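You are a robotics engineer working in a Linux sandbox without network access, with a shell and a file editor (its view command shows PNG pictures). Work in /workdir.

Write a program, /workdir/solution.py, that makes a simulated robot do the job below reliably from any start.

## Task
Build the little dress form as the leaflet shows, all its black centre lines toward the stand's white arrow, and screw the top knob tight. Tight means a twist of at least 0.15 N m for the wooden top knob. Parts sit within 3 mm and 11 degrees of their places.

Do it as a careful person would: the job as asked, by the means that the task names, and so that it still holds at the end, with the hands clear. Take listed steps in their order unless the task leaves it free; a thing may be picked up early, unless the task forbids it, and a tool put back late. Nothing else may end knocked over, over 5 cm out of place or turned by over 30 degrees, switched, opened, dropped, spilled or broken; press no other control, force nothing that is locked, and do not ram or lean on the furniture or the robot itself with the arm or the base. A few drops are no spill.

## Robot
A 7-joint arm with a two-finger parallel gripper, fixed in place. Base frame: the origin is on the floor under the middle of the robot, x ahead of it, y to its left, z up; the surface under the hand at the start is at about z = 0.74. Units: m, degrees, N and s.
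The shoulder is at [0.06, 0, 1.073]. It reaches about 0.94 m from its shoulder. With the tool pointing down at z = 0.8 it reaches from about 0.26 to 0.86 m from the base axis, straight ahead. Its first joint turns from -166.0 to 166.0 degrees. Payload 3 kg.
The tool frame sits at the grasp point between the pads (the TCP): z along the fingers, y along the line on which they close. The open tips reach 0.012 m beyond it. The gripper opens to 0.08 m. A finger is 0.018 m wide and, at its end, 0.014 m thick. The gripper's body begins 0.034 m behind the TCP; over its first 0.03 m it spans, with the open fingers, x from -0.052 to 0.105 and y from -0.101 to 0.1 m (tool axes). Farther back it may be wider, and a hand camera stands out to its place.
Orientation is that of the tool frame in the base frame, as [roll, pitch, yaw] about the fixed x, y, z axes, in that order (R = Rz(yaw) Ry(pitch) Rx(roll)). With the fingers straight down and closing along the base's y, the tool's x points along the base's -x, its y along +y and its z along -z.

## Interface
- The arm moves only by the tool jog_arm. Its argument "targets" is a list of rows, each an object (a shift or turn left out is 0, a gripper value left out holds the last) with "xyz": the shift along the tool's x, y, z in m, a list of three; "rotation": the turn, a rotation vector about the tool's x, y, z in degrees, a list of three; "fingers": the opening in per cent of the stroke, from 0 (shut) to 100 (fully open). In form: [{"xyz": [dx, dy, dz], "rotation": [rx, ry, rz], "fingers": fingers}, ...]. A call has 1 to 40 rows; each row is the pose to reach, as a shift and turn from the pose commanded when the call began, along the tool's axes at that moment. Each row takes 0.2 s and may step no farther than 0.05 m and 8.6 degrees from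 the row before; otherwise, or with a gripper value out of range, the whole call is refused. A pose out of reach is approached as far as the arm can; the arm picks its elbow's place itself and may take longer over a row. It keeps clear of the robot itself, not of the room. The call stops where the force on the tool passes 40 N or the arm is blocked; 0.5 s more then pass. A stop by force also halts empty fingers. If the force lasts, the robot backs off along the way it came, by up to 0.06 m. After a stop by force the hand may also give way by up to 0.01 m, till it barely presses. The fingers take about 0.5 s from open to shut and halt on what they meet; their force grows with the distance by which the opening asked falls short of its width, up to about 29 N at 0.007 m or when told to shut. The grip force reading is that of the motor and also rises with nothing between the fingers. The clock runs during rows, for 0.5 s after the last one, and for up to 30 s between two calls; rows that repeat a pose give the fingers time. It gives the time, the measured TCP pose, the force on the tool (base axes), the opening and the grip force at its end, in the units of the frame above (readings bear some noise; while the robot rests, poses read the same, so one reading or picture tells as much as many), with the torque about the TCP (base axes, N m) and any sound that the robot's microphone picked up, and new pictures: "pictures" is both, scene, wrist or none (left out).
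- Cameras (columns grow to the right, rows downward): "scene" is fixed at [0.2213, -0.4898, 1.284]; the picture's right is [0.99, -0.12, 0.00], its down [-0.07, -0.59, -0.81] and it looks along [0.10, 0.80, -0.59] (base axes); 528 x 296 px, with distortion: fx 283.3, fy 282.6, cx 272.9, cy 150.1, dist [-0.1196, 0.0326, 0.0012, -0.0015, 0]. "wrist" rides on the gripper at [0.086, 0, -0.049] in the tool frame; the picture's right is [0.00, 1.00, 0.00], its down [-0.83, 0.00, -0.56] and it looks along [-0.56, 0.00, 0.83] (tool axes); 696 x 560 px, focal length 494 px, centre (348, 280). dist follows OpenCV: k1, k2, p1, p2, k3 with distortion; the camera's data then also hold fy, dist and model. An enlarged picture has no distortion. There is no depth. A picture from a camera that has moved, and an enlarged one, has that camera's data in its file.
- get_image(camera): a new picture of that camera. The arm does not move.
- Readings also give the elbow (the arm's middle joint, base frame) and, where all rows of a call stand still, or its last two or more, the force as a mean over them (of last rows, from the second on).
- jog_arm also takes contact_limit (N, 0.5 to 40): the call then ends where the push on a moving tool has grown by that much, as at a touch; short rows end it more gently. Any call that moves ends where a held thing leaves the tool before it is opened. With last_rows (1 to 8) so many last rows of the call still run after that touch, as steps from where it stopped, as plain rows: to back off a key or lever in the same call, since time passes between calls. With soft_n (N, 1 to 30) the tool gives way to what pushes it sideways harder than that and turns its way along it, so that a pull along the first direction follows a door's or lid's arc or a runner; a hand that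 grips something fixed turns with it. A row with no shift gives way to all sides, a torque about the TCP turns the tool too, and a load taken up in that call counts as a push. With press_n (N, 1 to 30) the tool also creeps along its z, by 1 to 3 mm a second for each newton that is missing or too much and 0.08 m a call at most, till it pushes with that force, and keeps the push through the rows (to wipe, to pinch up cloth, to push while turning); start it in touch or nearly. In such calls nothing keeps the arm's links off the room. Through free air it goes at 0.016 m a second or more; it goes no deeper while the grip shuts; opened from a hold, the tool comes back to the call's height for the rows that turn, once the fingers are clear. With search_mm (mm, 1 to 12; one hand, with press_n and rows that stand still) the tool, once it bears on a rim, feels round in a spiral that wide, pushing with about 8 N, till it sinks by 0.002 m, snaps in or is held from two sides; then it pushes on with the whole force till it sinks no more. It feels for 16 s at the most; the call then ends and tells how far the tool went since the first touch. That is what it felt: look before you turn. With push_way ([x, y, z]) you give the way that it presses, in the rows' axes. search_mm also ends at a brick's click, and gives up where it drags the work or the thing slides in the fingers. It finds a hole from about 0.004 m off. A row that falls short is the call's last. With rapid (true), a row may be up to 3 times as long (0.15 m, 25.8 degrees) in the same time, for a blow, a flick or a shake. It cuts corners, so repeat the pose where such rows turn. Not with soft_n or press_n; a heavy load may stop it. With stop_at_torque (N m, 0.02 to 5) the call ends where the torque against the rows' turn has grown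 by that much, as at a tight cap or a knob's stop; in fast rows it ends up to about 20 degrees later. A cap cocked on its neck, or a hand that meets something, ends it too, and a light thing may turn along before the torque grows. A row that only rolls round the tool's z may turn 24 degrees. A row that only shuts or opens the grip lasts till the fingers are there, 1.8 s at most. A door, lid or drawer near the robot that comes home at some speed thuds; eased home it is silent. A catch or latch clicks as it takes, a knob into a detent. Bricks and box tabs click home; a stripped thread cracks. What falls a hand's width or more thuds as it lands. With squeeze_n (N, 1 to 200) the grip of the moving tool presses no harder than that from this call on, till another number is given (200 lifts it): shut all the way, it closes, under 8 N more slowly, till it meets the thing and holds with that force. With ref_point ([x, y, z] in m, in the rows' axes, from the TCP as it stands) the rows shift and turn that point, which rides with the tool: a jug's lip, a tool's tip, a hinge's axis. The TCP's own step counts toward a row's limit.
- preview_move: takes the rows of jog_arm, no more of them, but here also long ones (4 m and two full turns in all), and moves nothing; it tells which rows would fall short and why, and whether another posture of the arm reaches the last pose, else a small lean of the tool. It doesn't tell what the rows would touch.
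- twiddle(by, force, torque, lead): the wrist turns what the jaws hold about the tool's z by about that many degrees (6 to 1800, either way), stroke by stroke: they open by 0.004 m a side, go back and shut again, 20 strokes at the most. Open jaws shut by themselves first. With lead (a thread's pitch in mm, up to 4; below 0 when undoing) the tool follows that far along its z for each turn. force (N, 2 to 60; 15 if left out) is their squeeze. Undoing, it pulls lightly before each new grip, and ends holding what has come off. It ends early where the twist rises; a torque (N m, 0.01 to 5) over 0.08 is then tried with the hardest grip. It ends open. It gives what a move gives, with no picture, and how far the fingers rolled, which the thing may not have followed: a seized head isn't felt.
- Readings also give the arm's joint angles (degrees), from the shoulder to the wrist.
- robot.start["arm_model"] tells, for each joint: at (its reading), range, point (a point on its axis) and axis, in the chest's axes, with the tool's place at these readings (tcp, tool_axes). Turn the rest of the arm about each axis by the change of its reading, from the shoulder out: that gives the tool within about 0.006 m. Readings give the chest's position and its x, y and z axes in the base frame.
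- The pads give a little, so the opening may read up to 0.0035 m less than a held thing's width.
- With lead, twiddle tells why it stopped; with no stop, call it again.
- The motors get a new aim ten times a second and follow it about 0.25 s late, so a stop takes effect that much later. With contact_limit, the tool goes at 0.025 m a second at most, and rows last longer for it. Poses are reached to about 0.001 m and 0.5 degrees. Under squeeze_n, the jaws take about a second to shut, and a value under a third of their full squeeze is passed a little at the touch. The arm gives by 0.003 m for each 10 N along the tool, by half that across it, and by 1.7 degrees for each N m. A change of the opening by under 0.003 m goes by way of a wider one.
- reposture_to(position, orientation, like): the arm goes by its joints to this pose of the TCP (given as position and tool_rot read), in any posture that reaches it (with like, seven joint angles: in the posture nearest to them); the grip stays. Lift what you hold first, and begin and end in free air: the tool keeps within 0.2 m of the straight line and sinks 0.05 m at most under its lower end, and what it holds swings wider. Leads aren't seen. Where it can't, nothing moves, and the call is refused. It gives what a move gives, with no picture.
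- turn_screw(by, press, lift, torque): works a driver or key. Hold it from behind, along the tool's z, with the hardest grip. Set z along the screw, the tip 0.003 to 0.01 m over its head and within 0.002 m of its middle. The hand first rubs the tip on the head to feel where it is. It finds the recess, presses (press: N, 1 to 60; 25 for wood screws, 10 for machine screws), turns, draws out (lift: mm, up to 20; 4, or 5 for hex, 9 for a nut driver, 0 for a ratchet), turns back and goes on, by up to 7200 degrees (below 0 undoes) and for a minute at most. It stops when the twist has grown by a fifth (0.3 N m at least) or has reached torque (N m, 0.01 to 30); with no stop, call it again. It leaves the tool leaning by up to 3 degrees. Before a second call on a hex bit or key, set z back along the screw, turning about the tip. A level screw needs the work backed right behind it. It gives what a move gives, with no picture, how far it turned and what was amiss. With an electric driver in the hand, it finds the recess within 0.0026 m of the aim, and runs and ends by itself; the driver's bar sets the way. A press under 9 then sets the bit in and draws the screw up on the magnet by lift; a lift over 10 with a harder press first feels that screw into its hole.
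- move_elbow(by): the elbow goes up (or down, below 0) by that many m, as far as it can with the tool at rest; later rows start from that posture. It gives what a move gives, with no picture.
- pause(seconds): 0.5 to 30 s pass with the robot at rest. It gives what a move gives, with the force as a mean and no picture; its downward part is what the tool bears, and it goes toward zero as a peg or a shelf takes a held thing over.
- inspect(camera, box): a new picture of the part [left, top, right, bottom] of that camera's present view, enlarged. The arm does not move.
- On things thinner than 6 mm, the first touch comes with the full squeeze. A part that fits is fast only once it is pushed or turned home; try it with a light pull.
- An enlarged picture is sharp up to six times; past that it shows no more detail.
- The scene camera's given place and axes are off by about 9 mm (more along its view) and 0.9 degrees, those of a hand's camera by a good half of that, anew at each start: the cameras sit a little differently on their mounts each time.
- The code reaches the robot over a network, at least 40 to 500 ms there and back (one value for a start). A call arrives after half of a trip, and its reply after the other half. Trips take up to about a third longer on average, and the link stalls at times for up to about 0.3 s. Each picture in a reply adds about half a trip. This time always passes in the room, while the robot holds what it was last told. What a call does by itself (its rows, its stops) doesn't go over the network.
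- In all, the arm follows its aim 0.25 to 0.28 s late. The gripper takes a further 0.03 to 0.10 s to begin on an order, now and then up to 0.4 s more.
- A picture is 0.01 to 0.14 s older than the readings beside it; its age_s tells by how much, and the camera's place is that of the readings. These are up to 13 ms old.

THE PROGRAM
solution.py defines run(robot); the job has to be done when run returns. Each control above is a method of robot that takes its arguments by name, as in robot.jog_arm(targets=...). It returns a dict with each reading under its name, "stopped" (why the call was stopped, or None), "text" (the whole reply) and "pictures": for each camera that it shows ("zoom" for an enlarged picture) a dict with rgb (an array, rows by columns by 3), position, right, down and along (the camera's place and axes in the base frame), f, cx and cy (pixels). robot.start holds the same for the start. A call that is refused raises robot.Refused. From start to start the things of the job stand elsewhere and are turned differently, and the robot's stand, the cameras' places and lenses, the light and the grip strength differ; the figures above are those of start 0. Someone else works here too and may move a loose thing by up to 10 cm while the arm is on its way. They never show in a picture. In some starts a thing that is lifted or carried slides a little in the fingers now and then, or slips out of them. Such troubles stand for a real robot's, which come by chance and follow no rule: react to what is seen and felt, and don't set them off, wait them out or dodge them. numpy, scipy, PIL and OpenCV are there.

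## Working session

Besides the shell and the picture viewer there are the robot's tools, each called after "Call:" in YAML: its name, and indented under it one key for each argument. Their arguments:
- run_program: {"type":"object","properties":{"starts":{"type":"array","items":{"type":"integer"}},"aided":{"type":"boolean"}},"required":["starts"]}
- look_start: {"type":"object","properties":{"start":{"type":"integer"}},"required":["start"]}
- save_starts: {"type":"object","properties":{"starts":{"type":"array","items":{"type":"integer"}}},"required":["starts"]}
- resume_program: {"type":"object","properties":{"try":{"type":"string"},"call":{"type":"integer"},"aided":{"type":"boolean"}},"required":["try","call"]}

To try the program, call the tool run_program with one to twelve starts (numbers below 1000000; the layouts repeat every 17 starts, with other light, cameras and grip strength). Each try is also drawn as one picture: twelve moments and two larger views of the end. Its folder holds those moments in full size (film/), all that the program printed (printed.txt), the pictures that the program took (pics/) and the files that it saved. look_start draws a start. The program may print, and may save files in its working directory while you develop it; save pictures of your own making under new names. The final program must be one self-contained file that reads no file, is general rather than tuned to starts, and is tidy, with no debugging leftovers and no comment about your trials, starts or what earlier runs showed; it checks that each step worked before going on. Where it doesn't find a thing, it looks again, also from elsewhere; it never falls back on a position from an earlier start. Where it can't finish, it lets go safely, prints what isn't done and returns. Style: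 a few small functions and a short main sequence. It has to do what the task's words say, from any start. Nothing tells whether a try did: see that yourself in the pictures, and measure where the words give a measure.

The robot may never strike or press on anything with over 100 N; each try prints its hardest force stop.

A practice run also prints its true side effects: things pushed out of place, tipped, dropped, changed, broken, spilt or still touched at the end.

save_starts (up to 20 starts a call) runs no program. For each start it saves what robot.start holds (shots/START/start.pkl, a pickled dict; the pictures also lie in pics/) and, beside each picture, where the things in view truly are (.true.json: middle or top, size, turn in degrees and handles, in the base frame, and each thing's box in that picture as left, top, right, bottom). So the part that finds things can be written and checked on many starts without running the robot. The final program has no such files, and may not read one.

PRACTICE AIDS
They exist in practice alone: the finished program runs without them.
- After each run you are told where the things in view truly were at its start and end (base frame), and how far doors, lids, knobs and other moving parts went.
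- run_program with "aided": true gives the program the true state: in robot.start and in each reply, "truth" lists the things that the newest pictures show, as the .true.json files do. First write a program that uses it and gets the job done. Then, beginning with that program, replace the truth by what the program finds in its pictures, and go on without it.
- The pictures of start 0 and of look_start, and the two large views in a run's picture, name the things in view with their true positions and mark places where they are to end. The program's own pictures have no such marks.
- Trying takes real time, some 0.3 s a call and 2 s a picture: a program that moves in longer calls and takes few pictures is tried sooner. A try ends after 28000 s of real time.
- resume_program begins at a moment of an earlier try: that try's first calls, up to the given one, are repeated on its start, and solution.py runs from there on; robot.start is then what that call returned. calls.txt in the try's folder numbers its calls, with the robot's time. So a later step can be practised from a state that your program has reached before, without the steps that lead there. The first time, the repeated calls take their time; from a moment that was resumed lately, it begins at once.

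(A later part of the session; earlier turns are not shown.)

```bash
cd /workdir; cat src/g_bench.py src/h_plan.py
```

```text
# ---------------------------------------------------------------- the parts, and what is known of the bench

@dataclass
class Part:
    """The height of a part's seat on the stand, and how it is held (mm and degrees, in its own axes):
    the height of the fingertips, the headings that the hand may have, and how far forward the grip lies."""
    seat: float
    fingertips: float
    headings: tuple
    middle: float = 0.0


ANY, SQUARE, ACROSS = tuple(range(0, 360, 15)), (0, 90, 180, 270), (90, 270)
LENGTHWISE = (180, 165, 195, 0, 15, -15, 152, 208, 28, -28)
PARTS = {
    'brass ring': Part(50, -3, ANY), 'hip': Part(56, 18, ACROSS), 'waist': Part(92, 14, ACROSS),
    'rib': Part(124, 10, ACROSS), 'chest': Part(152, 14, ACROSS), 'shoulder': Part(184, 4, ACROSS),
    'neck': Part(214, 5, SQUARE), 'steel ring': Part(234, -3, SQUARE), 'knob': Part(240, 9, ANY),
    **dict.fromkeys(ARMS, Part(209, -28, LENGTHWISE, middle=26))}
STEPS = tuple(PARTS)
PARTS.update({'stand': Part(0, 208, SQUARE), 'arm rest': Part(0, 142, (0, 180)), 'ring rest': Part(0, 2, ANY, middle=6)})
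RINGS, RESTS = ('brass ring', 'steel ring'), ('arm rest', 'ring rest')
ROUND, SLABS = (*RINGS, 'knob'), STEPS[1:6]
HANGING = frame(turn=[0, 2.2, 0])
AS_DELIVERED = {
    'brass ring': ('ring rest', frame([-32 * MM, 0, 8 * MM])),
    'steel ring': ('ring rest', frame([37.5 * MM, 0, 8 * MM])),
    'first arm': ('arm rest', frame([17 * MM, 0, 160 * MM]) @ HANGING),
    'second arm': ('arm rest', frame([-17 * MM, 0, 160 * MM], [0, 0, 180]) @ HANGING)}
FACINGS = {**dict.fromkeys(PARTS, (0, 180)), **dict.fromkeys(ROUND + ARMS, (0,)),
           'neck': SQUARE, 'stand': range(0, 360, 20), 'arm rest': (0, 90)}
LIES = {**dict.fromkeys(STEPS, [(0, 0), (180, 0), (90, 0)]), **dict.fromkeys(RINGS, [(0, 0)]),
        **dict.fromkeys(ARMS, [(88, 105), (88, -105), (88, 0)]), 'knob': [(0, 0), (180, 0), (162, 0), (90, 0)]}
SURE, LIKELY, FAINT = 0.5, 0.36, 0.3
POST_TOP = 224


def sag(name):
    return HANGING if name in ARMS else np.eye(4)


def overviews(angles):
    """Hand poses that look out over the table from near the robot."""
    return [hand_pose(around_robot(0.45, angle, 1.2), angle, -15) for angle in angles]


def back_views(angles):
    """Hand poses that look down on the far side of the table."""
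    return [hand_pose(around_robot(0.66, angle, 1.2), angle + 180, -22) for angle in angles]


def close_views(thing, headings=None):
    """Hand poses that look down on a thing, from three sides unless headings are given."""
    spot = at_height(thing.pivot, TABLE_Z + 0.34)
    headings = headings or polar(spot)[1] + np.array([-95, 20, 140])
    return [within_reach(hand_pose(spot[:3, 3] + 0.025 * toward(heading), heading, -5)) for heading in headings]


class Bench:
    """Where the things are, which of them carries which, and what else is in the way."""

    def __init__(self, hand):
        self.hand, self.table, self.fixtures = hand, None, None
        self.things = {name: Thing(shape, np.eye(4)) for name, shape in SHAPES.items()}
        self.carriers, self.found, self.homes, self.tight = {}, set(), {}, False
        for name, (carrier, pose) in AS_DELIVERED.items():
            self.carriers[name], self.things[name].pose = carrier, pose

    def copy(self):
        twin = copy.copy(self)
        twin.things = {name: replace(thing) for name, thing in self.things.items()}
        twin.carriers, twin.found = dict(self.carriers), set(self.found)
        return twin

    def group(self, name):
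        """The names of a thing and of what it carries."""
        return [name] + [rider for rider, carrier in self.carriers.items() if carrier == name]

    def whole(self, name):
        """A thing and what it carries, as one."""
        base, *riders = (self.things[member] for member in self.group(name))
        loads = [(rider.shape, inverse(base.pose) @ rider.pose) for rider in riders]
        return Thing(base.shape.carrying(loads) if loads else base.shape, base.pose)

    def put(self, name, pose):
        step = pose @ inverse(self.things[name].pose)
        for member in self.group(name):
            self.things[member].pose = step @ self.things[member].pose

    def loosen(self, name):
        """Notes that a thing has left its place."""
        self.carriers.pop(name, None)
        self.found.discard(name)

    def is_found(self, name):
        return self.carriers.get(name, name) in self.found

    def is_fitted(self, name):
        return self.carriers.get(name) == 'stand'

    def has_fallen(self, name):
        return name not in self.carriers and (name in RINGS or tilt(self.things[name].pose) > 30)

    def turn_from_home(self, name):
        """By how much a rest, whose ends are alike, has been turned."""
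        pose = self.things[name].pose
        return wrap(2 * turn_of(inverse(self.homes.get(name, pose)) @ pose)[2]) / 2

    def is_home(self, name, within=0.04):
        pose = self.things[name].pose
        return distance(pose, self.homes.get(name, pose)) < within and abs(self.turn_from_home(name)) < 25

    def others(self, *names):
        """The things that have been found, but for these."""
        return [thing for name, thing in self.things.items() if name not in names and self.is_found(name)]

    def standing(self):
        return [name for name in self.things if name not in self.carriers]

    def seats(self, name):
        """The poses in which a part may sit on the form."""
        if name in ARMS:
            return [self.things['shoulder'].pose @ frame(turn=[0, 0, 90 + 180 * ARMS.index(name)]) @ frame([43 * MM, 0, 25 * MM])]
        seat = raised(self.things['stand'].pose, PARTS[name].seat * MM)
        turns = {'brass ring': SQUARE, 'steel ring': ANY[::2], 'knob': ANY[::2]}.get(name, [0])
        return [seat @ frame(turn=[0, 0, turn]) for turn in turns]

    def rest_places(self, name):
        """The free places for a part on its rest."""
        rest, twins = AS_DELIVERED.get(name, [None])[0], ARMS if name in ARMS else [name]
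        places = [self.things[rest].pose @ AS_DELIVERED[twin][1] for twin in twins if rest in self.found]
        return [place for place in places if all(distance(place, thing.pose) > 0.01 for thing in self.others(name))]

    def play_of(self, name, sideways=20, upward=0):
        """How a thing may differ from where it is expected: mm along, and degrees about, its own axes."""
        leaning = tilt(self.things[name].pose)
        if name in ARMS and leaning < 4:
            return (0.2, 0.2, upward, 0.2, 0.2, 3)
        return (sideways, sideways, upward, 0, 0, 20 * (name not in ROUND or 30 < leaning < 135))

    def look_from(self, poses):
        views = []
        for pose in poses:
            if clearance(pose, self.hand.gap, self.hand.walls) > 0.02:
                self.hand.travel(pose)
                views.append(self.hand.look())
        return views

    def confirm(self, name, views, play=None, pivot=None, enough=LIKELY, facings=(0,)):
        """Whether the views show the thing about where it was; if so, its pose is corrected."""
        around = self.others(*self.group(name))
        thing = best_facing(self.whole(name), facings, views, FINE, play or self.play_of(name), around, pivot)
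        if thing.agreement > enough:
            self.put(name, thing.pose)
        return thing.agreement > enough

    def confirm_on(self, name, carrier, place, views):
        """Whether the views show the part at that place on a carrier; if so, it is noted as carried."""
        part = self.things[name]
        part.pose, self.carriers[name] = place, carrier
        if self.confirm(carrier, views):
            place = part.pose
            if self.confirm(name, views, self.play_of(name, 0.15, 5) if carrier == 'stand' else None, None, FAINT, FACINGS[name]):
                miss = inverse(place) @ part.pose
                if all(abs(miss[:3, 3]) < MM * np.array([8, 8, 8 if name == 'knob' else 4])) and np.linalg.norm(turn_of(miss)) < 11:
                    part.pose = at_height(part.pose, place[2, 3])
                    self.found.add(carrier)
                    return True
        self.loosen(name)
        return False

    def calibrate(self, things, views, stages):
        """Finds how the camera sits on its mount, from things that the views show from several sides."""
        shift = adjust(things, views, stages, camera_play=CAMERA_PLAY)
        self.hand.mount = self.hand.mount @ shift
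        for view in views:
            view.camera = view.camera @ shift

    def seek_on_table(self, names, views):
        """Seeks things among whatever covers the cloth."""
        table = Table(views, self.others())
        blobs = blobs_in(table.covered)
        options = [(name, best_facing(thing, FACINGS[name], views, ROUGH)) for name in names
                   for thing in candidates(Thing(self.whole(name).shape, np.eye(4)), blobs, views, table.cloth, name in ROUND)]
        for name, thing in sorted(options, key=lambda option: -option[1].agreement):
            taken = any(distance(thing.pose, other.pose) < 0.02 for other in self.others())
            if name not in self.found and thing.agreement > SURE and not taken:
                self.put(name, thing.pose)
                self.found.add(name)

    def fit_stray(self, name, thing, views, stages):
        """The part fitted to the views from about that pose, also turned end for end."""
        ends = [thing.pose] if tilt(thing.pose) < 30 else [thing.pose, thing.spun(180)]
        return most_evident(best_facing(Thing(thing.shape, pose), FACINGS[name], views, stages,
                                        ON_TABLE if name == 'knob' else TUMBLED, self.others()) for pose in ends)

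    def likeliest_lies(self, name, blobs, views, table, apart):
        """A part fitted to the views in all ways in which it may lie (tipped and rolled) at the blobs, the likeliest first."""
        lies = [self.things[name].resting(frame(turn=[0, tip, 0]) @ frame(turn=[0, 0, roll])) for tip, roll in LIES[name]]
        unhidden = [view.without(apart) for view in views]
        options = [self.fit_stray(name, thing, views, ROUGH)
                   for lie in lies for thing in candidates(lie, blobs, unhidden, table.cloth)]
        options = [thing for thing in options if thing.agreement > LIKELY and table.holds([thing.middle], 0)
                   and all(distance(thing.pivot, other.pivot) > 0.02 for other in apart)]
        return sorted(options, key=lambda thing: -thing.evidence)

    def seek_stray(self, name, views, beneath=()):
        """Seeks a part that may lie any way up, on the cloth or on certain things, with a close look at what resembles it most."""
        apart = self.others(*beneath)
        table = Table(views, apart)
        painted = table.painted([view.without(apart) for view in views], SHAPES[name].colours[1])
        blobs = [(spot, min(width, 0.02)) for spot, width in blobs_in(painted, table.covered)
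                 if all(distance(frame(spot), other.pose) > 0.025 for other in apart) and polar(frame(spot))[0] < 0.95
                 and min((distance(frame(spot), self.things[foot].pose) for foot in beneath), default=0) < 0.09]
        for first in self.likeliest_lies(name, blobs, views, table, apart)[:1]:
            close = self.look_from(close_views(first))
            views += close
            near = [blob for blob in blobs if distance(frame(blob[0]), first.pivot) < 0.06]
            options = [first, *self.likeliest_lies(name, near, close or views, table, apart)[:3]]
            thing = most_evident(self.fit_stray(name, option, views, FINE) for option in options)
            if thing.agreement > SURE:
                is_flat = tilt(thing.pose) < 4 and thing.place[2] < TABLE_Z + (1.5 if name in RINGS else 4) * MM
                self.put(name, upright(thing.place, TABLE_Z, bearing(thing.pose[:, 0])) if is_flat else thing.pose)
                self.found.add(name)

    def seek_near(self, name, poses, views):
        """Seeks a part that is caught, perhaps aslant, at about one of these poses."""
        rough = most_evident(self.fit_stray(name, Thing(SHAPES[name], pose), views, ROUGH) for pose in poses)
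        thing = self.fit_stray(name, rough, views, FINE)
        if thing.agreement > 0.45:
            self.put(name, thing.pose)
            self.found.add(name)

    def seek_part(self, name, views):
        """Seeks a part on the form, on its rest, and wherever it may have fallen."""
        places = [(AS_DELIVERED[name][0], place) for place in self.rest_places(name)]
        is_due = self.table and all(map(self.is_fitted, STEPS[:STEPS.index(name)]))
        if is_due:
            places.insert(0, ('stand', self.seats(name)[0] @ sag(name)))
        if any(self.confirm_on(name, carrier, place, views) for carrier, place in places) or not self.table:
            return
        if is_due and PARTS[name].seat < POST_TOP and name not in ARMS:
            top = raised(self.things['stand'].pose, (POST_TOP + 4) * MM)
            self.seek_near(name, [top @ frame(turn=[0, 0, yaw]) for yaw in range(0, 180, 20)], views)
        if name in RINGS and name not in self.found and places:
            self.seek_near(name, [places[-1][1] @ frame(0.012 * toward(angle) - 2 * MM * UP) for angle in ANY[::3]], views)
        for beneath in ((), ('stand', *RESTS)):
            if name not in self.found:
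                self.seek_stray(name, views, beneath)

    def recognise(self, views):
        """Seeks what is missing, and tells whether all is found. The arms are alike: one that hangs counts as the first."""
        may_have_fallen = STEPS if self.table else ARMS
        self.seek_on_table([name for name in self.standing() if name not in (*self.found, *may_have_fallen)], views)
        self.found |= {name for name in ('stand', *RESTS) if self.table and name not in self.found and self.confirm(name, views)}
        for name, (rest, _) in AS_DELIVERED.items():
            if self.carriers.get(name) == rest and rest in self.found:
                if not (self.is_found('first arm') and self.confirm(name, views)):
                    self.loosen(name)
        for name in STEPS:
            if name not in self.carriers and name not in self.found:
                self.seek_part(name, views)
        return all(map(self.is_found, self.things))

    def first_calibration(self, views):
        """Adds close views of the stand, and calibrates the camera on it."""
        table = Table(views)
        stands = list(candidates(Thing(SHAPES['stand'], np.eye(4)), blobs_in(table.covered), views, table.cloth))
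        if not stands:
            raise Setback('the stand is not to be seen')
        stand = max(stands, key=lambda thing: thing.agreement)
        views += self.look_from(close_views(stand))
        self.calibrate([stand], views, WIDE + FINE)
        self.hand.calibrated = True
        self.put('stand', best_facing(stand, FACINGS['stand'], views, ROUGH).pose)
        self.found.add('stand')
< truncated lines 279-354 >
...ding_of(grip))) @ grip


def threading_grips(name, leans, slants):
    """Grips for a part, each with how far over its seat the hand must let it go.

    The palm stops on the stud. A slanted hand, set off a little, takes the post between its body
    and its camera instead, and so can follow the low parts much farther down.
    """
    part = PARTS[name]
    over_seat = STUD_Z - TABLE_Z - part.seat * MM
    grips = [(grip, over_seat - grip[2, 3] - 0.027) for grip in holds(part, [0] if name == 'knob' else leans)]
    if grips[0][1] > SHORT_SLIDE:
        grips[:0] = [(set_off(grip, slant), over_seat - grip[2, 3] - (85.5 - 0.26 * slant) * MM)
                     for slant in slants for grip in holds(part, [slant])]
    return [(grip, max(slide, 3.5 * MM * (name in RINGS))) for grip, slide in grips if slide < LONGEST_SLIDE]


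def dragging_holds(bench, name):
    """Poses of the closed fingers on top of a thing."""
    thing = bench.things[name]
    if name in ('stand', 'arm rest', 'knob', *ARMS):
        return []
    if name == 'ring rest':
        cloud = bench.whole(name).shape.cloud
        return [hold for hold in holds(PARTS[name], LEANS[:5])
                if box_distance(finger_boxes(-3 * MM), apply(inverse(hold), cloud[cloud[:, 2] > 3 * MM])) > 0.5 * MM]
    top = max(z for x, y, z in apply(inverse(thing.pivot), thing.cloud) if np.hypot(x, y) < 0.015)
    return [inverse(thing.pose) @ thing.pivot @ pose for pose in holds(Part(0, top / MM, ANY), LEANS)]


def lifting_holds(bench, name):
    """Grips for lifting a thing: the stand's are on what sticks out at its top, the arm rest's also lean sideways."""
    part = PARTS[name]
    if name in RINGS:
        return [grip for grip in holds(Part(0, 0.3, ANY), LEANS[:5]) if abs((bench.things[name].pose @ grip)[2, 1]) < 0.1]
    if bench.has_fallen(name):
        return list(lying_holds(bench, name, LEANS))
    if name == 'stand' and bench.is_fitted('knob'):
        part = replace(PARTS['knob'], fingertips=PARTS['knob'].seat + PARTS['knob'].fingertips)
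    elif name == 'stand':
        part = replace(part, fingertips=max(part.fingertips, 2 + PARTS[next(itertools.filterfalse(bench.is_fitted, STEPS))].seat))
    rolls = (0, 6, -6) if name == 'arm rest' else [] if name == 'ring rest' else [0]
    return [grip @ frame(turn=[roll, 0, 0]) for roll in rolls for grip in holds(part, LEANS)]


class Space:
    """The free space for the hand at a thing, among all other things but those ignored; the fingers are open unless `shut`."""

    def __init__(self, bench, name, ignored=(), shut=False):
        self.name, self.shape, self.shut = name, bench.whole(name).shape, shut
        self.load = self.shape.cloud[::5]
        self.travel_z = HIGH_TRAVEL_Z if name in ARMS or bench.has_fallen(name) else TRAVEL_Z
        self.cloud = np.vstack([bench.fixtures] + [thing.cloud for thing in bench.others(*bench.group(name), *ignored)])
        self.cloud = self.cloud[np.argsort(self.cloud[:, 2])]
        if name in RINGS:
            self.cloud = self.cloud[self.cloud[:, 2] > TABLE_Z + 2.5 * MM]
        self.tree = cKDTree(self.cloud, balanced_tree=False)

    def room_around(self, points):
        return self.tree.query(points, distance_upper_bound=FAR)[0].min()

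    def is_clear(self, poses, grip, need, loaded=False):
        """Whether the hand, ready for that grip, has that much room at these poses; if loaded, the thing too."""
        gap = 0 if self.shut else opening(self.shape, grip)
        for pose in poses:
            cloud = self.cloud[np.searchsorted(self.cloud[:, 2], pose[2, 3] - 0.03 - 0.0012 * (180 - tilt(pose))):]
            if any(room < need for room in clearances(pose, gap, cloud)):
                return False
            if loaded and self.room_around(apply(pose @ inverse(grip), self.load)) < need - 2 * MM:
                return False
        return True

    def way(self, pose, grip, need):
        """Waypoints from the hold on the thing at that pose up to the travel height; None if there is no room."""
        at, lifted = pose @ grip, raised(pose @ grip, LIFT)
        if self.is_clear([at, lifted, raised(at, LIFT / 3), raised(lifted, -LIFT / 3)], grip, need):
            for step in SIDESTEPS if self.name in ARMS else [(0, 0)]:
                beside = frame(MM * pose[:3, :2] @ step * [1, 1, 0]) @ lifted
                onward = [beside, *way_up(beside, self.travel_z)]
                if self.is_clear([beside, *through(onward)], grip, need, self.name in STEPS):
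                    return [at, lifted, *onward]
        return None


@dataclass
class Fitting:
    """A grip, the room that it has, the number of the seat, how far over it the grip ends, and the ways up from both ends."""
    grip: np.ndarray
    need: float
    seat: int
    slide: float
    way_in: list
    way_out: list = None


def over_stud(seat, grip):
    """The pose of a part just over the stud, tipped so far that it does not hide the stand from the camera."""
    tip = frame(turn=[0, min(0, lean_of(grip) + 14), 0])
    return at_height(seat, STUD_Z + 0.02) @ grip @ tip @ inverse(grip)


def releases(shape, grip, fall_cost):
    """Ways to let a part go over the origin, each with its cost: how far the part is from upright, and from the table."""
    fingers = [corner for box in finger_boxes(opening(shape, grip)) for corner in itertools.product(*box.T)]
    for lean, roll in [(lean, 0) for lean in range(-60, 61, 4)] + [(0, roll) for roll in (-46, -40, 40, 46)]:
        tool = hand_pose((0, 0, 0), 0, lean) @ frame(turn=[roll, 0, 0])
        part = tool @ inverse(grip)
        standing = -apply(part, shape.cloud[::5])[:, 2].min()
        height = max(standing, 7 * MM - apply(tool, HAND_CORNERS)[:, 2].min(), 3 * MM - apply(tool, fingers)[:, 2].min())
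        yield max(tilt(part), 8) + fall_cost * (height - standing) / MM + 0.05 * abs(lean), raised(part, height)


def open_spots(bench, space):
    """The places on the table with the most room around them."""
    spots = [around_robot(radius, angle, TABLE_Z) for radius in (0.38, 0.45, 0.52, 0.59) for angle in range(5, 96, 6)]
    spots = [spot for spot in spots if bench.table.holds([spot + 0.08 * toward(angle) for angle in ANY])]
    return sorted(spots, key=lambda spot: -space.tree.query(spot + 0.02 * UP)[0])[:12]


def rightings(bench, name):
    """The grips with which a fallen part can be put back on its rest, or else turned toward upright; best first."""
    thing, space = bench.things[name], Space(bench, name)
    if name in RINGS:
        places = [place @ frame(turn=[0, 0, turn]) for place in bench.rest_places(name) for turn in ANY]
        options = [(grip, places) for grip in lifting_holds(bench, name)]
    elif name in ARMS:
        grips = lying_holds(bench, name, (-40, -45, -35, -50, -30, 27, -25), apply(thing.pose, MM * np.array([17, 0, 3])))
        places = [raised(place @ inverse(HANGING), PEG_LENGTH) for place in bench.rest_places(name)]
        options = [(grip, places) for grip in grips if abs(lean_of(inverse(HANGING) @ grip)) < 66 and grip[2, 2] < 0]
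    else:
        costs = sorted(((*min(releases(thing.shape, grip, 0.25 if name in SLABS else 1.2), key=lambda option: option[0]), grip)
                        for grip in lying_holds(bench, name, range(-60, 61, 6))), key=lambda option: option[0])
        sites = [upright(spot, TABLE_Z, heading) for spot in open_spots(bench, space) for heading in ANY[::2]]
        options = [(grip, [site @ pose for site in sites]) for cost, pose, grip in costs if cost < costs[0][0] + 7]
    for grip, places in options:
        ways = ((number, space.way(place, grip, ROOM)) for number, place in enumerate(places))
        for number, way in itertools.islice(filter(lambda option: option[1], ways), 1):
            yield Fitting(grip, ROOM, number, 0, way)


def seatings(bench, name, compromises=COMPROMISES):
    """The grips with which a part can be brought to a seat, best first."""
    space, seats = Space(bench, name, [] if name in ARMS else bench.group('stand')), list(enumerate(bench.seats(name)))
    for need, leans, slants in compromises:
        grips = [(grip, 0) for grip in holds(PARTS[name], leans)] if name in ARMS else threading_grips(name, leans, slants)
        for grip, slide in grips:
            for number, seat in sorted(seats, key=lambda option: abs(Posture(option[1] @ grip).last_joint + 120)):
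                entry = seat if name in ARMS else raised(over_stud(seat, grip), -LIFT)
                if space.is_clear([raised(seat, slide) @ grip], grip, need) and (way := space.way(entry, grip, need)):
                    yield Fitting(grip, need, number, slide, way)
                    break


def next_moves(bench, name, compromises=COMPROMISES):
    return rightings(bench, name) if bench.has_fallen(name) else seatings(bench, name, compromises)


def fittings(bench, name, options, least=ROOM):
    """Those of the options with which the part can also be picked up."""
    space = Space(bench, name)
    for option in options:
        if way := space.way(bench.things[name].pose, option.grip, max(least, option.need)):
            yield replace(option, way_out=way)


def other_places(bench, space, turns):
    """Free places on the table for a thing, the nearest first."""
    name, thing = space.name, bench.things[space.name]
    for radius in (0, 0.02, 0.04, 0.06, 0.08, 0.1, 0.13, 0.16, 0.2, 0.24, 0.28, 0.33, 0.39, 0.46):
        for turn, angle in itertools.product(turns, ANY[::1 if radius > 0.07 else 2 if radius else len(ANY)]):
            place = frame(radius * toward(polar(thing.pose)[1] + 180 + angle)) @ thing.spun(turn)
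            points = apply(place, space.load)
            if (radius or turn) and bench.table.holds(points) and space.room_around(points) > (0.02 if name == 'stand' else 0.012):
                yield place


@dataclass
class Shift:
    """A thing, the hold on it, the way up from there, how high it is lifted (0: dragged) and its new place."""
    name: str
    hold: np.ndarray
    way: list
    lift: float
    place: np.ndarray


def landing(place, hold):
    """Where to aim a thing for it to stand at that place: fingers that are rolled tip it, which swings its foot aside."""
    tool = place @ hold
    return frame((TABLE_Z - tool[2, 3]) * tool[2, 1] * tool[:3, 1] * [1, 1, 0]) @ place


def shifts_to(place, start, space, options, lifts):
    """The shifts to that place for which there is room, from the holds that have a way up at the start."""
    for hold, way in options:
        aim = landing(place, hold)
        for lift in lifts if space.way(aim, hold, ROOM) else []:
            if space.is_clear(through([raised(aim @ hold, lift), raised(start @ hold, lift)]), hold, ROOM, True):
                yield Shift(space.name, hold, way, lift, place)


def has_elbow_room(bench, farthest):
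    """Whether the stand is well within reach, and the hand can turn round above it."""
    stand = bench.things['stand']
    return 0.33 < polar(stand.pose)[0] < farthest and np.linalg.norm((bench.hand.walls - stand.place)[:, :2], axis=1).min() > 0.125


def plan_shift(bench, name, suits):
    """The shift to the nearest place that suits; None if there is none."""
    start, later = bench.things[name].pose, bench.copy()
    allowed = {'stand': [0], 'arm rest': np.subtract([0, 20, -20], bench.turn_from_home(name))}.get(name, ANY_TURN)
    for grips, lifts, turns in ((lifting_holds, LOW_LIFTS, allowed), (dragging_holds, [0], [0])):
        space = Space(bench, name, shut=grips is dragging_holds)
        options = ((hold, space.way(start, hold, need)) for need in (0.012, ROOM) for hold in grips(bench, name))
        options = list(itertools.islice(((hold, way) for hold, way in options if way), 6 if lifts[0] else 24))
        for place in other_places(bench, space, turns) if options else []:
            later.put(name, place)
            if name != 'stand' or has_elbow_room(later, 0.73):
                if (shift := next(shifts_to(place, start, space, options, lifts), None)) and suits(later):
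                    return shift
    return None


def plan_room(bench, name):
    """The shift of a part, or of its rest, that makes room to take the part; None if there is none."""
    if options := list(next_moves(bench, name, COMPROMISES[-1:])):
        spare = ROOM if bench.has_fallen(name) else 8 * MM
        return plan_shift(bench, bench.carriers.get(name, name), lambda later: any(fittings(later, name, options, spare)))
    return None


def free_holds(bench, name, most, need=ROOM, ignored=()):
    """For how many holds on a thing there is room, counted up to `most`."""
    space = Space(bench, name, ignored)
    ways = (space.way(bench.things[name].pose, hold, need) for hold in lifting_holds(bench, name))
    return len(list(itertools.islice(filter(None, ways), most)))


def plan_rescue(bench, name):
    """A shift that makes room to return a fallen part to its rest, or else frees more holds on it; None if there is none."""
    free = free_holds(bench, name, 20)
    if free and name in AS_DELIVERED and not any(rightings(bench, name)):
        shifts = (plan_shift(bench, mover, lambda later: any(rightings(later, name))) for mover in (AS_DELIVERED[name][0], 'stand'))
    else:
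        wanted = 2 * free + 4
        hindering = [other for other in ('arm rest', 'stand') if free_holds(bench, name, wanted, ROOM, bench.group(other)) == wanted]
        shifts = (plan_shift(bench, mover, lambda later: free_holds(later, name, wanted) == wanted) for mover in (name, *hindering))
    return next(filter(None, shifts), None)


def can_take(bench, name, least):
    """Whether there is room to fit a part, at once or after a shift; for a fallen one, to lift it."""
    if bench.has_fallen(name):
        return free_holds(bench, name, 1, least, bench.group('arm rest')) > 0
    return any(fittings(bench, name, seatings(bench, name, COMPROMISES[-1:]), least)) or bool(plan_room(bench, name))


def leaves_room(bench, least, excused):
    """Whether the growing form leaves the hand room to fit all parts, but for a number that are excused."""
    later, stages = bench.copy(), []
    for name in itertools.filterfalse(bench.is_fitted, STEPS):
        if bench.is_found(name):
            stages.append((distance(bench.things[name].pose, bench.things['stand'].pose), name, later.copy()))
        later.things[name].pose, later.carriers[name] = later.seats(name)[0], 'stand'
    stuck = (name for _, name, stage in sorted(stages) if not can_take(stage, name, least))
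    return len(list(itertools.islice(stuck, excused + 1))) <= excused


def plan_stand(bench):
    """A shift of the stand, if it is too far off or in the way of a part and there is a better place."""
    for excused in range(3):
        if has_elbow_room(bench, 0.765) and leaves_room(bench, ROOM, excused):
            break
        if shift := plan_shift(bench, 'stand', lambda later: leaves_room(later, 8 * MM, excused)):
            return shift
    return None
```

```bash
cd /workdir; cat src/i_job.py src/z_run.py
```

```text
# ---------------------------------------------------------------- handling the things

def come_down(hand, way):
    hand.travel(way[-1])
    hand.move(*way[-2:0:-1])


def reach_for(bench, name, hold, way, gap):
    """Brings the fingers onto or around a thing, after a close look whether it still lies as it did."""
    hand = bench.hand
    hand.open(max(gap, 0.06))
    come_down(hand, way)
    views = [hand.look()]
    if bench.carriers.get(name) == 'arm rest':
        bench.confirm('arm rest', views)
    if not bench.confirm(name, views, facings=FACINGS[name] if name in STEPS and not bench.has_fallen(name) else (0,)):
        raise Setback(f'the {name} is no longer where it was')
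    goal = bench.things[name].pose @ hold
    if abs(wrap(heading_of(goal) - heading_of(hand.pose))) > 20:
        raise Setback(f'the {name} faces another way')
    hand.open(gap)
    hand.settle(raised(goal, LIFT))
    if hand.lower(goal[2, 3] + 2 * MM, 4) > 3 * MM:
        raise Setback(f'the fingers met something on their way to the {name}')
    hand.settle(goal)


def pick(bench, name, grip, way):
    """Takes hold of a thing, which the fingers centre; gives its pose in the tool's axes."""
    shape = bench.whole(name).shape
    reach_for(bench, name, grip, way, opening(shape, grip))
    bench.hand.grip(np.ptp(pinched(shape, grip)))
    bench.loosen(name)
    held = inverse(bench.hand.pose) @ bench.things[name].pose
    return frame([0, -apply(held, grip[:3, 3])[1], 0]) @ held


def let_go(hand):
    """Opens the fingers and lifts them clear."""
    hand.open(hand.gap + 0.017 * hand.holding)
    hand.move(raised(hand.pose, LIFT))


def drag(bench, shift):
    """Draws a thing over the cloth under the closed fingers."""
    hand, goal = bench.hand, shift.place @ shift.hold
    reach_for(bench, shift.name, shift.hold, shift.way, 0)
    way = (goal[:3, 3] - hand.pose[:3, 3]) * [1, 1, 0]
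    shares = [0] * 3 + list(np.linspace(0, 1, int(np.linalg.norm(way) / 0.008) + 2))
    hand.follow([frame(share * way) @ hand.pose for share in shares], press_n=5, push_way=hand.down)
    hand.move(raised(hand.pose, LIFT))


def lift_over(bench, shift):
    """Lifts a thing a little and sets it down at another place."""
    hand = bench.hand
    pick(bench, shift.name, shift.hold, shift.way)
    start = hand.pose
    hand.move(raised(start, shift.lift), raised(landing(shift.place, shift.hold) @ shift.hold, shift.lift))
    hand.set_down(start[2, 3])
    let_go(hand)


def carry_out(bench, shift):
    """Shifts a thing as planned, and looks where everything is then."""
    if shift is None:
        raise DeadEnd('there is no room to take hold of it')
    bench.homes.setdefault(shift.name, bench.things[shift.name].pose)
    (lift_over if shift.lift else drag)(bench, shift)
    bench.put(shift.name, shift.place)
    bench.found.add(shift.name)
    bench.survey()


def place_stand(bench):
    """Moves the stand to a good place; from far off that may take two shifts."""
    for _ in range(2):
        if (shift := plan_stand(bench)) is None:
            return
        carry_out(bench, shift)


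def choose_fitting(bench, name, attempt):
    """How to take and fit a part, shifted first if need be; each further attempt gets another grip, if there is one."""
    for _ in range(5):
        if options := list(itertools.islice(fittings(bench, name, next_moves(bench, name)), attempt + 1)):
            return options[-1]
        carry_out(bench, plan_room(bench, name) or (plan_rescue(bench, name) if bench.has_fallen(name) else None))
    raise Setback('there is still no room to take hold of it')


def bring_home(bench, name):
    """Returns a rest that had to be shifted far."""
    if not bench.is_home(name):
        carry_out(bench, plan_shift(bench, name, lambda later: later.is_home(name, 0.03)))
        if not bench.is_home(name):
            raise Setback('it is not back in its place')


def aim(bench, name, held, seat):
    """Looks where the form stands and whether the part has slid in the fingers; gives the tool's pose for the seat."""
    hand, part, stand = bench.hand, bench.things[name], bench.things['stand'].pose
    view = hand.look()
    part.pose = hand.pose @ held
    bench.confirm(name, [view], (0, 0, 10, 0, 0, 0), hand_pose(hand.pose[:3, 3], heading_of(hand.pose)))
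    bench.found.add(name)
    stand_is_there = bench.confirm('stand', [view])
    bench.loosen(name)
    if not stand_is_there:
        raise Setback('the stand is no longer where it was')
    if distance(stand, bench.things['stand'].pose) < 1.5 * MM:
        bench.put('stand', stand)
    return raised(bench.seats(name)[seat] @ inverse(held), max(0, (hand.pose @ held)[2, 3] - part.place[2]))


def thread(bench, name, fitting, held):
    """Lowers a part over the stud, by feel, as far as the hand can follow it."""
    hand = bench.hand
    come_down(hand, fitting.way_in)
    goal = aim(bench, name, held, fitting.seat)
    lowest = (bench.seats(name)[fitting.seat] @ inverse(held))[2, 3] + fitting.slide
    hand.settle(raised(goal, STUD_Z + 0.011 - TABLE_Z - PARTS[name].seat * MM))
    for _ in range(3):
        left = hand.lower(lowest)
        if name == 'knob':
            return start_thread(hand)
        if left > 2 * MM:
            hand.feel_in()
        if not 2 * MM < hand.pose[2, 3] - lowest < left - 5 * MM:
            break
    if (hand.pose[2, 3] - goal[2, 3]) / MM > max(8, POST_TOP - PARTS[name].seat):
        raise Setback('it does not go onto the post')


def start_thread(hand):
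    """Turns the knob on the stud without letting go, till a light pull no longer lifts it."""
    for _ in range(3):
        start = hand.pose
        hand.follow([start @ frame(turn=[0, 0, angle]) for angle in range(15, 121, 15)], press_n=3)
        height = hand.pose[2, 3]
        hand.follow([raised(hand.pose, 3.5 * MM)] * 3)
        if hand.pose[2, 3] - height < 1.3 * MM:
            return hand.follow([raised(hand.pose, -2.5 * MM)])
        hand.move(raised(start, 3 * MM))
        hand.feel_in()
    raise Setback('its thread does not take')


def screw_tight(bench):
    """Turns the knob between the fingers till the twist is well over what is asked."""
    hand = bench.hand
    hand.holding = False
    for _ in range(6):
        bench.tight = 'torque asked for' in (hand.call('twiddle', by=1800, lead=1.0, torque=0.25) or '')
        if bench.tight:
            return let_go(hand)
        if hand.gap < 4 * MM:
            break
    raise Setback('it does not come tight')


def retighten(bench):
    """Goes on with a knob that was left loose on the stud."""
    for fitting in itertools.islice(seatings(bench, 'knob'), 1):
        bench.hand.open(opening(SHAPES['knob'], fitting.grip))
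        come_down(bench.hand, fitting.way_in)
        bench.hand.settle(raised(bench.seats('knob')[fitting.seat] @ fitting.grip, 3 * MM))
        screw_tight(bench)
        return check_seat(bench, 'knob', fitting.seat)
    raise Setback('there is no room to take hold of it')


def peg_in(hand, goal, hole):
    """Feels a peg into its hole and rocks it there to get it home; returns by how much it is still short."""
    held, pivot = inverse(goal) @ hole, raised(hole, -4 * MM)
    hand.settle(raised(goal, PEG_LENGTH + 0.01))
    if hand.lower(goal[2, 3] - MM) > PEG_LENGTH - 4 * MM:
        hand.feel_in()
    for rocking in (-4, -4, 12, None):
        left = (hand.pose @ held)[2, 3] - hole[2, 3]
        if left > PEG_LENGTH - (4 if rocking else 7) * MM:
            raise Setback('its peg does not go into the hole')
        if left < 2 * MM or rocking is None:
            return left
        hand.follow([pivot @ frame(turn=[0, angle, 0]) @ inverse(pivot) @ hand.pose for angle in np.linspace(0, rocking, 20)],
                    press_n=4, push_way=hand.down)


def press_home(bench, name, hole):
    """Presses on an arm's hook with the closed fingers, till its peg is all the way in."""
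    hand, space = bench.hand, Space(bench, name, shut=True)
    ways = (space.way(hole, hand_pose([2 * MM, 0, 17 * MM], heading, lean), ROOM) for lean in LEANS[:7] for heading in (180, 0))
    for way in itertools.islice(filter(None, ways), 1):
        hand.rise()
        hand.open(0)
        come_down(hand, way)
        hand.settle(raised(way[0], PEG_LENGTH))
        hand.follow([hand.pose] * 20, press_n=4, push_way=hand.down)
        hand.move(*way[1:])


def hang(bench, name, goal, hole):
    """Hangs the arm in the fingers into a hole; `goal` is the tool's pose for that."""
    left = peg_in(bench.hand, goal, hole)
    let_go(bench.hand)
    if left > 2 * MM:
        press_home(bench, name, hole)


def check_seat(bench, name, seat):
    """Looks whether the part sits in its place, from another side too if it does not seem to."""
    stand, views = bench.things['stand'], []
    for headings in [None] if name in ARMS else ([heading_of(bench.hand.pose)], None):
        views += bench.look_from(close_views(stand, headings))
        if bench.confirm_on(name, 'stand', bench.seats(name)[seat] @ sag(name), views):
            return
    raise Setback('it does not sit in its place')


def put_back(bench, name, way, held):
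    """Returns the part in the fingers to where it was taken from."""
    hand = bench.hand
    hand.move(raised(hand.pose, LIFT))
    hand.rise(way[-1][2, 3])
    come_down(hand, way)
    if name in ARMS and tilt(way[0] @ held) < 30:
        hang(bench, name, way[0], way[0] @ held)
    else:
        hand.set_down(way[0][2, 3])
        let_go(hand)


def deliver(bench, name, fitting, held):
    """Takes the part in the fingers to its seat, and leaves it there."""
    hand = bench.hand
    if name in ARMS:
        hand.move(raised(hand.pose, LIFT))
        if hand.reading['contact_force'][2] < -2.2:
            hand.lower(fitting.way_out[0][2, 3] - MM, 6)
            let_go(hand)
            raise Setback('its rest comes up with it')
        hand.move(*fitting.way_out[2:])
        come_down(hand, fitting.way_in)
        hang(bench, name, aim(bench, name, held, fitting.seat), bench.seats(name)[fitting.seat])
    else:
        hand.move(raised(hand.pose, LIFT), *fitting.way_out[2:])
        thread(bench, name, fitting, held)
        screw_tight(bench) if name == 'knob' else let_go(hand)


def start_peg(hand, goal):
    """Pokes about with a peg till it sinks into its hole, as far as the fingers that hold it let it."""
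    rim = raised(goal, PEG_LENGTH)
    hand.settle(raised(rim, 0.012))
    width = hand.gap
    for x, y in sorted(itertools.product(range(-3, 4), repeat=2), key=np.linalg.norm)[:37]:
        if hand.gap < width - MM:
            raise Setback('it is turning in the fingers')
        hand.settle(frame(MM * np.array([1.3 * x, 1.3 * y, 4])) @ rim)
        hand.follow([raised(hand.pose, -MM * row) for row in range(1, 14)], contact_limit=2)
        if hand.pose[2, 3] < rim[2, 3] - 4 * MM:
            return
        hand.move(raised(hand.pose, 4 * MM))
    raise Setback('its peg does not go into the hole')


def set_upright(bench, name, fitting, held):
    """Turns the fallen part in the fingers and lets it tip onto its foot; an arm is hung on its rest."""
    hand = bench.hand
    hand.move(raised(hand.pose, LIFT), *fitting.way_out[2:])
    come_down(hand, fitting.way_in)
    if name in ARMS:
        hole = bench.rest_places(name)[fitting.seat] @ inverse(HANGING)
        start_peg(hand, hole @ inverse(held))
        let_go(hand)
        hand.move(*fitting.way_in[2:])
        press_home(bench, name, hole)
    else:
        hand.set_down(fitting.way_in[0][2, 3])
        hand.open(hand.gap + 0.017)
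        hand.move(hand.pose @ frame([0, 0, -LIFT]), *fitting.way_in[2:])
    raise Setback('it had fallen over and has been turned')


def install(bench, name, attempt):
    """Takes a part to its place on the form."""
    if attempt or name == STEPS[0]:
        place_stand(bench)
    fitting = choose_fitting(bench, name, attempt)
    carry = set_upright if bench.has_fallen(name) else deliver
    held = pick(bench, name, fitting.grip, fitting.way_out)
    fitting.way_out[0] = bench.hand.pose
    try:
        carry(bench, name, fitting, held)
    except Setback:
        if bench.hand.holding:
            put_back(bench, name, fitting.way_out, held)
        raise
    check_seat(bench, name, fitting.seat)


def withdraw(hand):
    """Lets go and lifts the hand clear of everything."""
    try:
        hand.open(min(0.08, hand.gap + 0.016) if hand.holding else hand.gap + MM)
        hand.rise()
        hand.open()
    except Setback as setback:
        print(f'The hand could not be lifted: {setback}')


def complete(bench, name):
    """Fits a part or returns a rest, looking over the table anew after each setback; tells whether it is done."""
    dead_ends = 0
    for attempt in range(12):
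        try:
            if attempt or bench.fixtures is None:
                bench.survey()
            if not (bench.is_found(name) and bench.is_found('stand')):
                raise DeadEnd('it, or the stand, is not to be seen')
            if name in RESTS:
                bring_home(bench, name)
            elif not bench.is_fitted(name):
                install(bench, name, attempt)
            elif name in ARMS:
                check_seat(bench, name, 0)
            elif name == 'knob' and not bench.tight:
                retighten(bench)
            return True
        except Setback as setback:
            print(f'{name}: {setback}')
            withdraw(bench.hand)
            dead_ends += isinstance(setback, DeadEnd)
            if dead_ends == 3:
                break
    return False


def return_rests(bench, names):
    for name in names:
        if not bench.is_home(name):
            complete(bench, name)


def report(bench):
    left = [f'fitting the {name}' for name in STEPS if not bench.is_fitted(name)]
    left += [] if bench.tight else ['tightening the knob']
    left += [f'returning the {name}' for name in RESTS if not bench.is_home(name)]
    print(f'Not done: {", ".join(left)}.' if left else 'The dress form is built.')


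def run(robot):
    """Fits the parts in the leaflet's order; the first arm is looked at once more when the second hangs."""
    bench = Bench(Hand(robot))
    for name in (*STEPS, 'first arm'):
        if not complete(bench, name):
            break
        if name == 'steel ring':
            return_rests(bench, ['ring rest'])
    return_rests(bench, RESTS)
    withdraw(bench.hand)
    report(bench)
```

```bash
cd /workdir; sed -n 275,300p src/g_bench.py; sed -n 1,58p src/h_plan.py; cat src/b_shapes.py
```

```text
        self.calibrate([stand], views, WIDE + FINE)
        self.hand.calibrated = True
        self.put('stand', best_facing(stand, FACINGS['stand'], views, ROUGH).pose)
        self.found.add('stand')

    def survey(self):
        """Looks over the whole table, and from further places while something is missing."""
        views = self.look_from(overviews((10, 50, 90)))
        if not self.hand.calibrated:
            self.hand.walls = Table(views).walls()
        views += self.look_from(back_views((85, 50, 15)))
        if not self.hand.calibrated:
            self.first_calibration(views)
        elif self.table:
            views += self.look_from(close_views(self.things['stand']))
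        self.found -= {name for name in self.found if not self.confirm(name, views, enough=SURE)}
        further = [overviews((108, 70, 30, -15)), back_views((0, 32, 68, 105))]
        while not self.recognise(views) and further:
            views += self.look_from(further.pop(0))
        wholes = {name: self.whole(name) for name in self.found}
        self.calibrate(list(wholes.values()), views, FINE)
        for name, whole in wholes.items():
            self.put(name, whole.pose)
        self.table = Table(views, self.others())
        self.hand.walls = self.table.walls()
        self.fixtures = np.vstack([self.hand.walls, self.table.clutter()])


# ---------------------------------------------------------------- choosing grips and ways

LEANS = (0, -8, 8, -15, 15, -22, 22, -28, 28, -35, 35, -42, 42)
SLANTS = (-22, -28, -35, -15, -42, -8, 0)
COMPROMISES = ((12 * MM, LEANS[:3], SLANTS[:3]), (8 * MM, LEANS[:7], SLANTS[:5]), (ROOM, LEANS[:9], SLANTS))
SIDESTEPS = ((12, 0), (2, 0), (2, 55), (2, -55))
LIFT, HIGH_TRAVEL_Z, STUD_Z = 0.045, 1.19, TABLE_Z + 249 * MM
SHORT_SLIDE, LONGEST_SLIDE, PEG_LENGTH = 0.03, 0.094, 0.02
LOW_LIFTS = (0.012, 0.028, 0.055)
ANY_TURN = (0, 45, -45, 90, -90, 135, -135)


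def pinched(shape, grip):
    """Where a shape begins and ends between the pads, along the tool's y."""
    x, y, z = apply(inverse(grip), shape.cloud).T
    inside = y[(abs(x) < 9 * MM) & (z > -14 * MM) & (z < 11 * MM)]
    return np.array([inside.min(), inside.max()] if len(inside) else [0, 0])


def opening(shape, grip):
    """How far the fingers open for a grip."""
    return np.ptp(pinched(shape, grip)) + 0.016


def holds(part, leans):
    """Poses of the tool in a thing's axes, with the fingers' lowest corner at the height that the part calls for."""
    return [hand_pose(MM * np.array([part.middle, 0, part.fingertips + toward(abs(lean)) @ [12, 9, 0]]), heading, lean)
            for lean in leans for heading in part.headings]


def lying_holds(bench, name, leans, spot=None):
    """Level grips on a part that has fallen over, along it or at one spot. A section on its edge is taken by its faces."""
    thing = bench.things[name]
    front, _, top = thing.pose[:3, :3].T
    across = front if tilt(thing.pose) > 135 else top if name in SLABS else np.cross(UP, top)
    site = upright(thing.middle if spot is None else spot, max(thing.cloud[:, 2].min(), TABLE_Z), bearing(across))
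    length, height = np.ptp(apply(inverse(site), thing.cloud), axis=0)[1:]
    heights = (0.3, 0.55) if name in SLABS else (0.07,) if name in ARMS else (0.07, 0.3)
    for lean, up, along in itertools.product(leans, heights, (0, -0.16, 0.16, -0.32, 0.32) if spot is None else [0]):
        for pose in holds(Part(0, up * height / MM, ACROSS), [lean]):
            tool = site @ frame([0, along * length, 0]) @ pose
            grip = inverse(thing.pose) @ tool
            grip = grip @ frame([0, pinched(thing.shape, grip).mean(), 0])
            gap = opening(thing.shape, grip)
            room = box_distance(np.vstack([HAND_BOXES, finger_boxes(gap)]), apply(inverse(grip), thing.shape.cloud))
            if apply(tool, HAND_CORNERS)[:, 2].min() > TABLE_Z + ROOM and gap > 0.028 and room > 4 * MM:
                yield grip


def set_off(grip, slant):
    """A slanted grip, moved along its heading so far that the post passes the hand's body."""
    return frame(MM * (9 + toward(-slant) @ [19, -34, 0]) * toward(heading_of(grip))) @ grip


def threading_grips(name, leans, slants):
    """Grips for a part, each with how far over its seat the hand must let it go.


# ---------------------------------------------------------------- what the things look like
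# Sizes are in mm; a thing's x points to its front and its z up from its foot.
# A paint is two tones (see `tones`), relative to the table cloth: as it looks dull and in glare.
# Its last number tells how steep the painted wall is, from 0 to 1.

def paint(*tone, glare=None):
    return np.array([*tone, *(glare or tone), 0], float)


LINEN, BLACK, HOLE = paint(0.33, 0.5, 0), paint(-0.55, 0.42, 0.1), paint(-0.48, 0.6, -0.12)
BEECH, WALNUT, BORE = paint(0.13, 0.71, -0.12), paint(-0.2, 1.03, -0.1), paint(-0.25, 0.72, -0.1)
IRON, WHITE, POST = paint(-0.2, 0.37, 0.19), paint(0.47, 0.38, 0.17), paint(-0.3, 0.1, 0.05, glare=(0.2, 0.3, 0.15))
BRASS, STEEL = paint(0, 0.75, -0.5, glare=(0.6, 0.45, 0)), paint(0, 0.37, 0.17, glare=(0.55, 0.37, 0.17))
BLUE, RED, GREEN, YELLOW = paint(0, -0.2, 0.75), paint(-0.05, 1.9, 0), paint(-0.1, -0.3, -0.35), paint(0.25, 0.8, -0.65)
SHADE, STEEP = paint(-0.42, -0.06, -0.03)[:6], np.eye(7)[6]
PLATE = 0.75


class Shape:
    """A pile of flat painted plates. Drawn from the lowest up, they hide one another rightly."""

    def __init__(self, plates):
        self.plates = plates
        self.heights = MM * np.array([z for z, _, _ in plates], float)
        self.colours, self.steepness = np.split(np.array([colour for _, _, colour in plates]), [6], 1)
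        self.points = MM * np.vstack([np.column_stack([rim, np.full(len(rim), z)]) for z, rim, _ in plates])
        self.starts = np.cumsum([0] + [len(rim) for _, rim, _ in plates])
        self.corners = np.array(list(itertools.product(*zip(self.points.min(0), self.points.max(0)))))
        rims = np.split(self.points, self.starts[1:-1])
        dense = np.vstack([np.vstack(np.linspace(rim, np.roll(rim, 1, 0), 2 + 36 // len(rim))) for rim in rims])[::-1]
        self.cloud = dense[np.unique(np.round(dense / (4 * MM)) @ [1, 1e3, 1e6], return_index=True)[1]]

    def carrying(self, loads):
        """This shape together with others, given as (shape, nearly upright pose on this one)."""
        moved = [(z + pose[2, 3] / MM, rim @ pose[:2, :2].T + z * pose[:2, 2] + pose[:2, 3] / MM, colour)
                 for shape, pose in loads for z, rim, colour in shape.plates]
        return Shape(self.plates + moved)


def oval(a, b, power=2.0):
    rays = np.array([toward(angle)[:2] for angle in range(0, 360, 10)])
    return rays / np.sum(abs(rays) ** power, 1, keepdims=True) ** (1 / power) * [a, b]


def oblong(a, b):
    return np.array([[a, b], [-a, b], [-a, -b], [a, -b]], float)


def loft(profile, rim, colour, at=(0, 0)):
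    """Plates through rows of (height, half depth, half width)."""
    heights, depths, widths = np.array(profile, float).T
    z = np.linspace(heights[0], heights[-1], int(np.ptp(heights) / PLATE) + 2)
    a, b = np.interp(z, heights, depths), np.interp(z, heights, widths)
    steepness = np.append(1 - abs(np.sin(np.arctan(np.gradient((a + b) / 2, z)[:-1]))), 0)
    return [(z[i], rim(a[i], b[i]) + at, colour + steepness[i] * STEEP) for i in range(len(z))]


def block(a, b, low, high, colour, at=(0, 0)):
    return loft([(low, a, b), (high, a, b)], oblong, colour, at)


def turned(profile, colour, at=(0, 0)):
    return loft([(z, radius, radius) for z, radius in profile], oval, colour, at)


def underside(rim, colour, hole):
    return [(-0.02, hole, HOLE), (-0.01, rim, colour)]


def section(profile, band=None, line_on_top=True):
    """A linen slice of the body, with its band, its black centre line and its square hole."""
    top, hole = profile[-1][0], oblong(5.5, 5.5)
    plates = underside(oval(*profile[0][1:], 2.5), LINEN, hole)
    for z, rim, colour in loft(profile, lambda a, b: oval(a, b, 2.5), LINEN):
        if band is not None and abs(z - top / 2) < 2.6:
            colour = colour - LINEN + band
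        front = rim[:, 0].max()
        back = front - 3 if z < top else 5.5 if line_on_top else front
        plates += [(z, rim, colour), (z, oblong((front - back) / 2, 1.6) + [(front + back) / 2, 0], BLACK)]
    return plates + [(top, hole, HOLE)]


def ring(radius, bore, colour):
    return turned([(0, radius), (6, radius)], colour) + [(6, oval(bore, bore), BORE)]


def socket(y):
    return block(6.2, 6.2, 17, 25, BRASS, (0, y)) + [(25, oblong(3.5, 3.5) + (0, y), HOLE)]


SHAPES = {name: Shape(plates) for name, plates in {
    'brass ring': ring(22.5, 7.5, BRASS),
    'hip': section([(0, 27, 44), (18, 28, 46), (36, 25.5, 42)], BLUE),
    'waist': section([(0, 25.5, 42), (16, 24, 39), (32, 24.5, 40)], RED),
    'rib': section([(0, 24.5, 40), (14, 26, 42), (28, 27.5, 44.5)], GREEN),
    'chest': section([(0, 27.5, 44.5), (16, 29, 48), (32, 27, 49)], YELLOW),
    'shoulder': section([(0, 27, 49), (6, 26, 50), (13, 24, 55), (18, 22, 53), (24, 18, 38), (30, 14, 18)],
                        line_on_top=False) + socket(43) + socket(-43),
    'neck': section([(0, 16, 17.5), (8, 14.5, 15), (20, 14.5, 14.5)]),
    'steel ring': ring(15, 3.5, STEEL),
    'knob': underside(oval(8, 8), WALNUT, oval(2.7, 2.7))
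            + turned([(0, 8), (10, 8), (14, 13.5), (23.5, 13.5), (28.5, 9), (31, 2)], WALNUT),
    'arm': turned([(-137, 4), (-134, 7), (-70, 10), (-10, 12), (1, 11), (7, 5)], LINEN, (26, 0))
           + block(10.5, 5, 0, 3, STEEL, (6.5, 0)) + block(3, 3, -20, 0, STEEL),
    'stand': turned([(0, 66), (5, 66), (20, 10.5), (50, 10.5)], IRON)
             + [(15, np.array([[60, 0], [35, 11], [35, -11]]), WHITE)]
             + loft([(50, 5, 5), (228, 5, 5), (232, 3, 3)], oblong, POST)
             + turned([(232, 3), (246, 3), (249, 1.8)], STEEL),
    'ring rest': block(62.5, 22, 0, 2, BEECH) + block(11, 11, 2, 8, BEECH, (-32, 0)) + block(11, 11, 2, 8, BEECH, (37.5, 0)),
    'arm rest': block(34, 34, 0, 8, IRON) + block(11, 11, 8, 134, BEECH) + block(27, 12, 134, 160, BEECH),
}.items()}
ARMS = ('first arm', 'second arm')
SHAPES.update(dict.fromkeys(ARMS, SHAPES.pop('arm')))


@dataclass(eq=False)
class Thing:
    """A shape at a pose, how well its edges agreed with the pictures (0 to 1), and how many more were found than missed."""
    shape: Shape
    pose: np.ndarray
    agreement: float = 0.0
    evidence: float = 0.0

    @property
    def place(self):
        return self.pose[:3, 3]

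    @property
    def cloud(self):
        return apply(self.pose, self.shape.cloud)

    @property
    def middle(self):
        return self.cloud.mean(0)

    @property
    def pivot(self):
        """Upright axes about which it turns on the table."""
        return self.pose if tilt(self.pose) < 4 else frame(self.middle)

    def spun(self, angle):
        return self.pivot @ frame(turn=[0, 0, angle]) @ inverse(self.pivot) @ self.pose

    def resting(self, pose):
        """The shape turned as in that pose, and set down on the origin."""
        cloud = apply(pose, self.shape.cloud)
        return Thing(self.shape, frame(-np.append(cloud.mean(0)[:2], cloud[:, 2].min())) @ pose)
```

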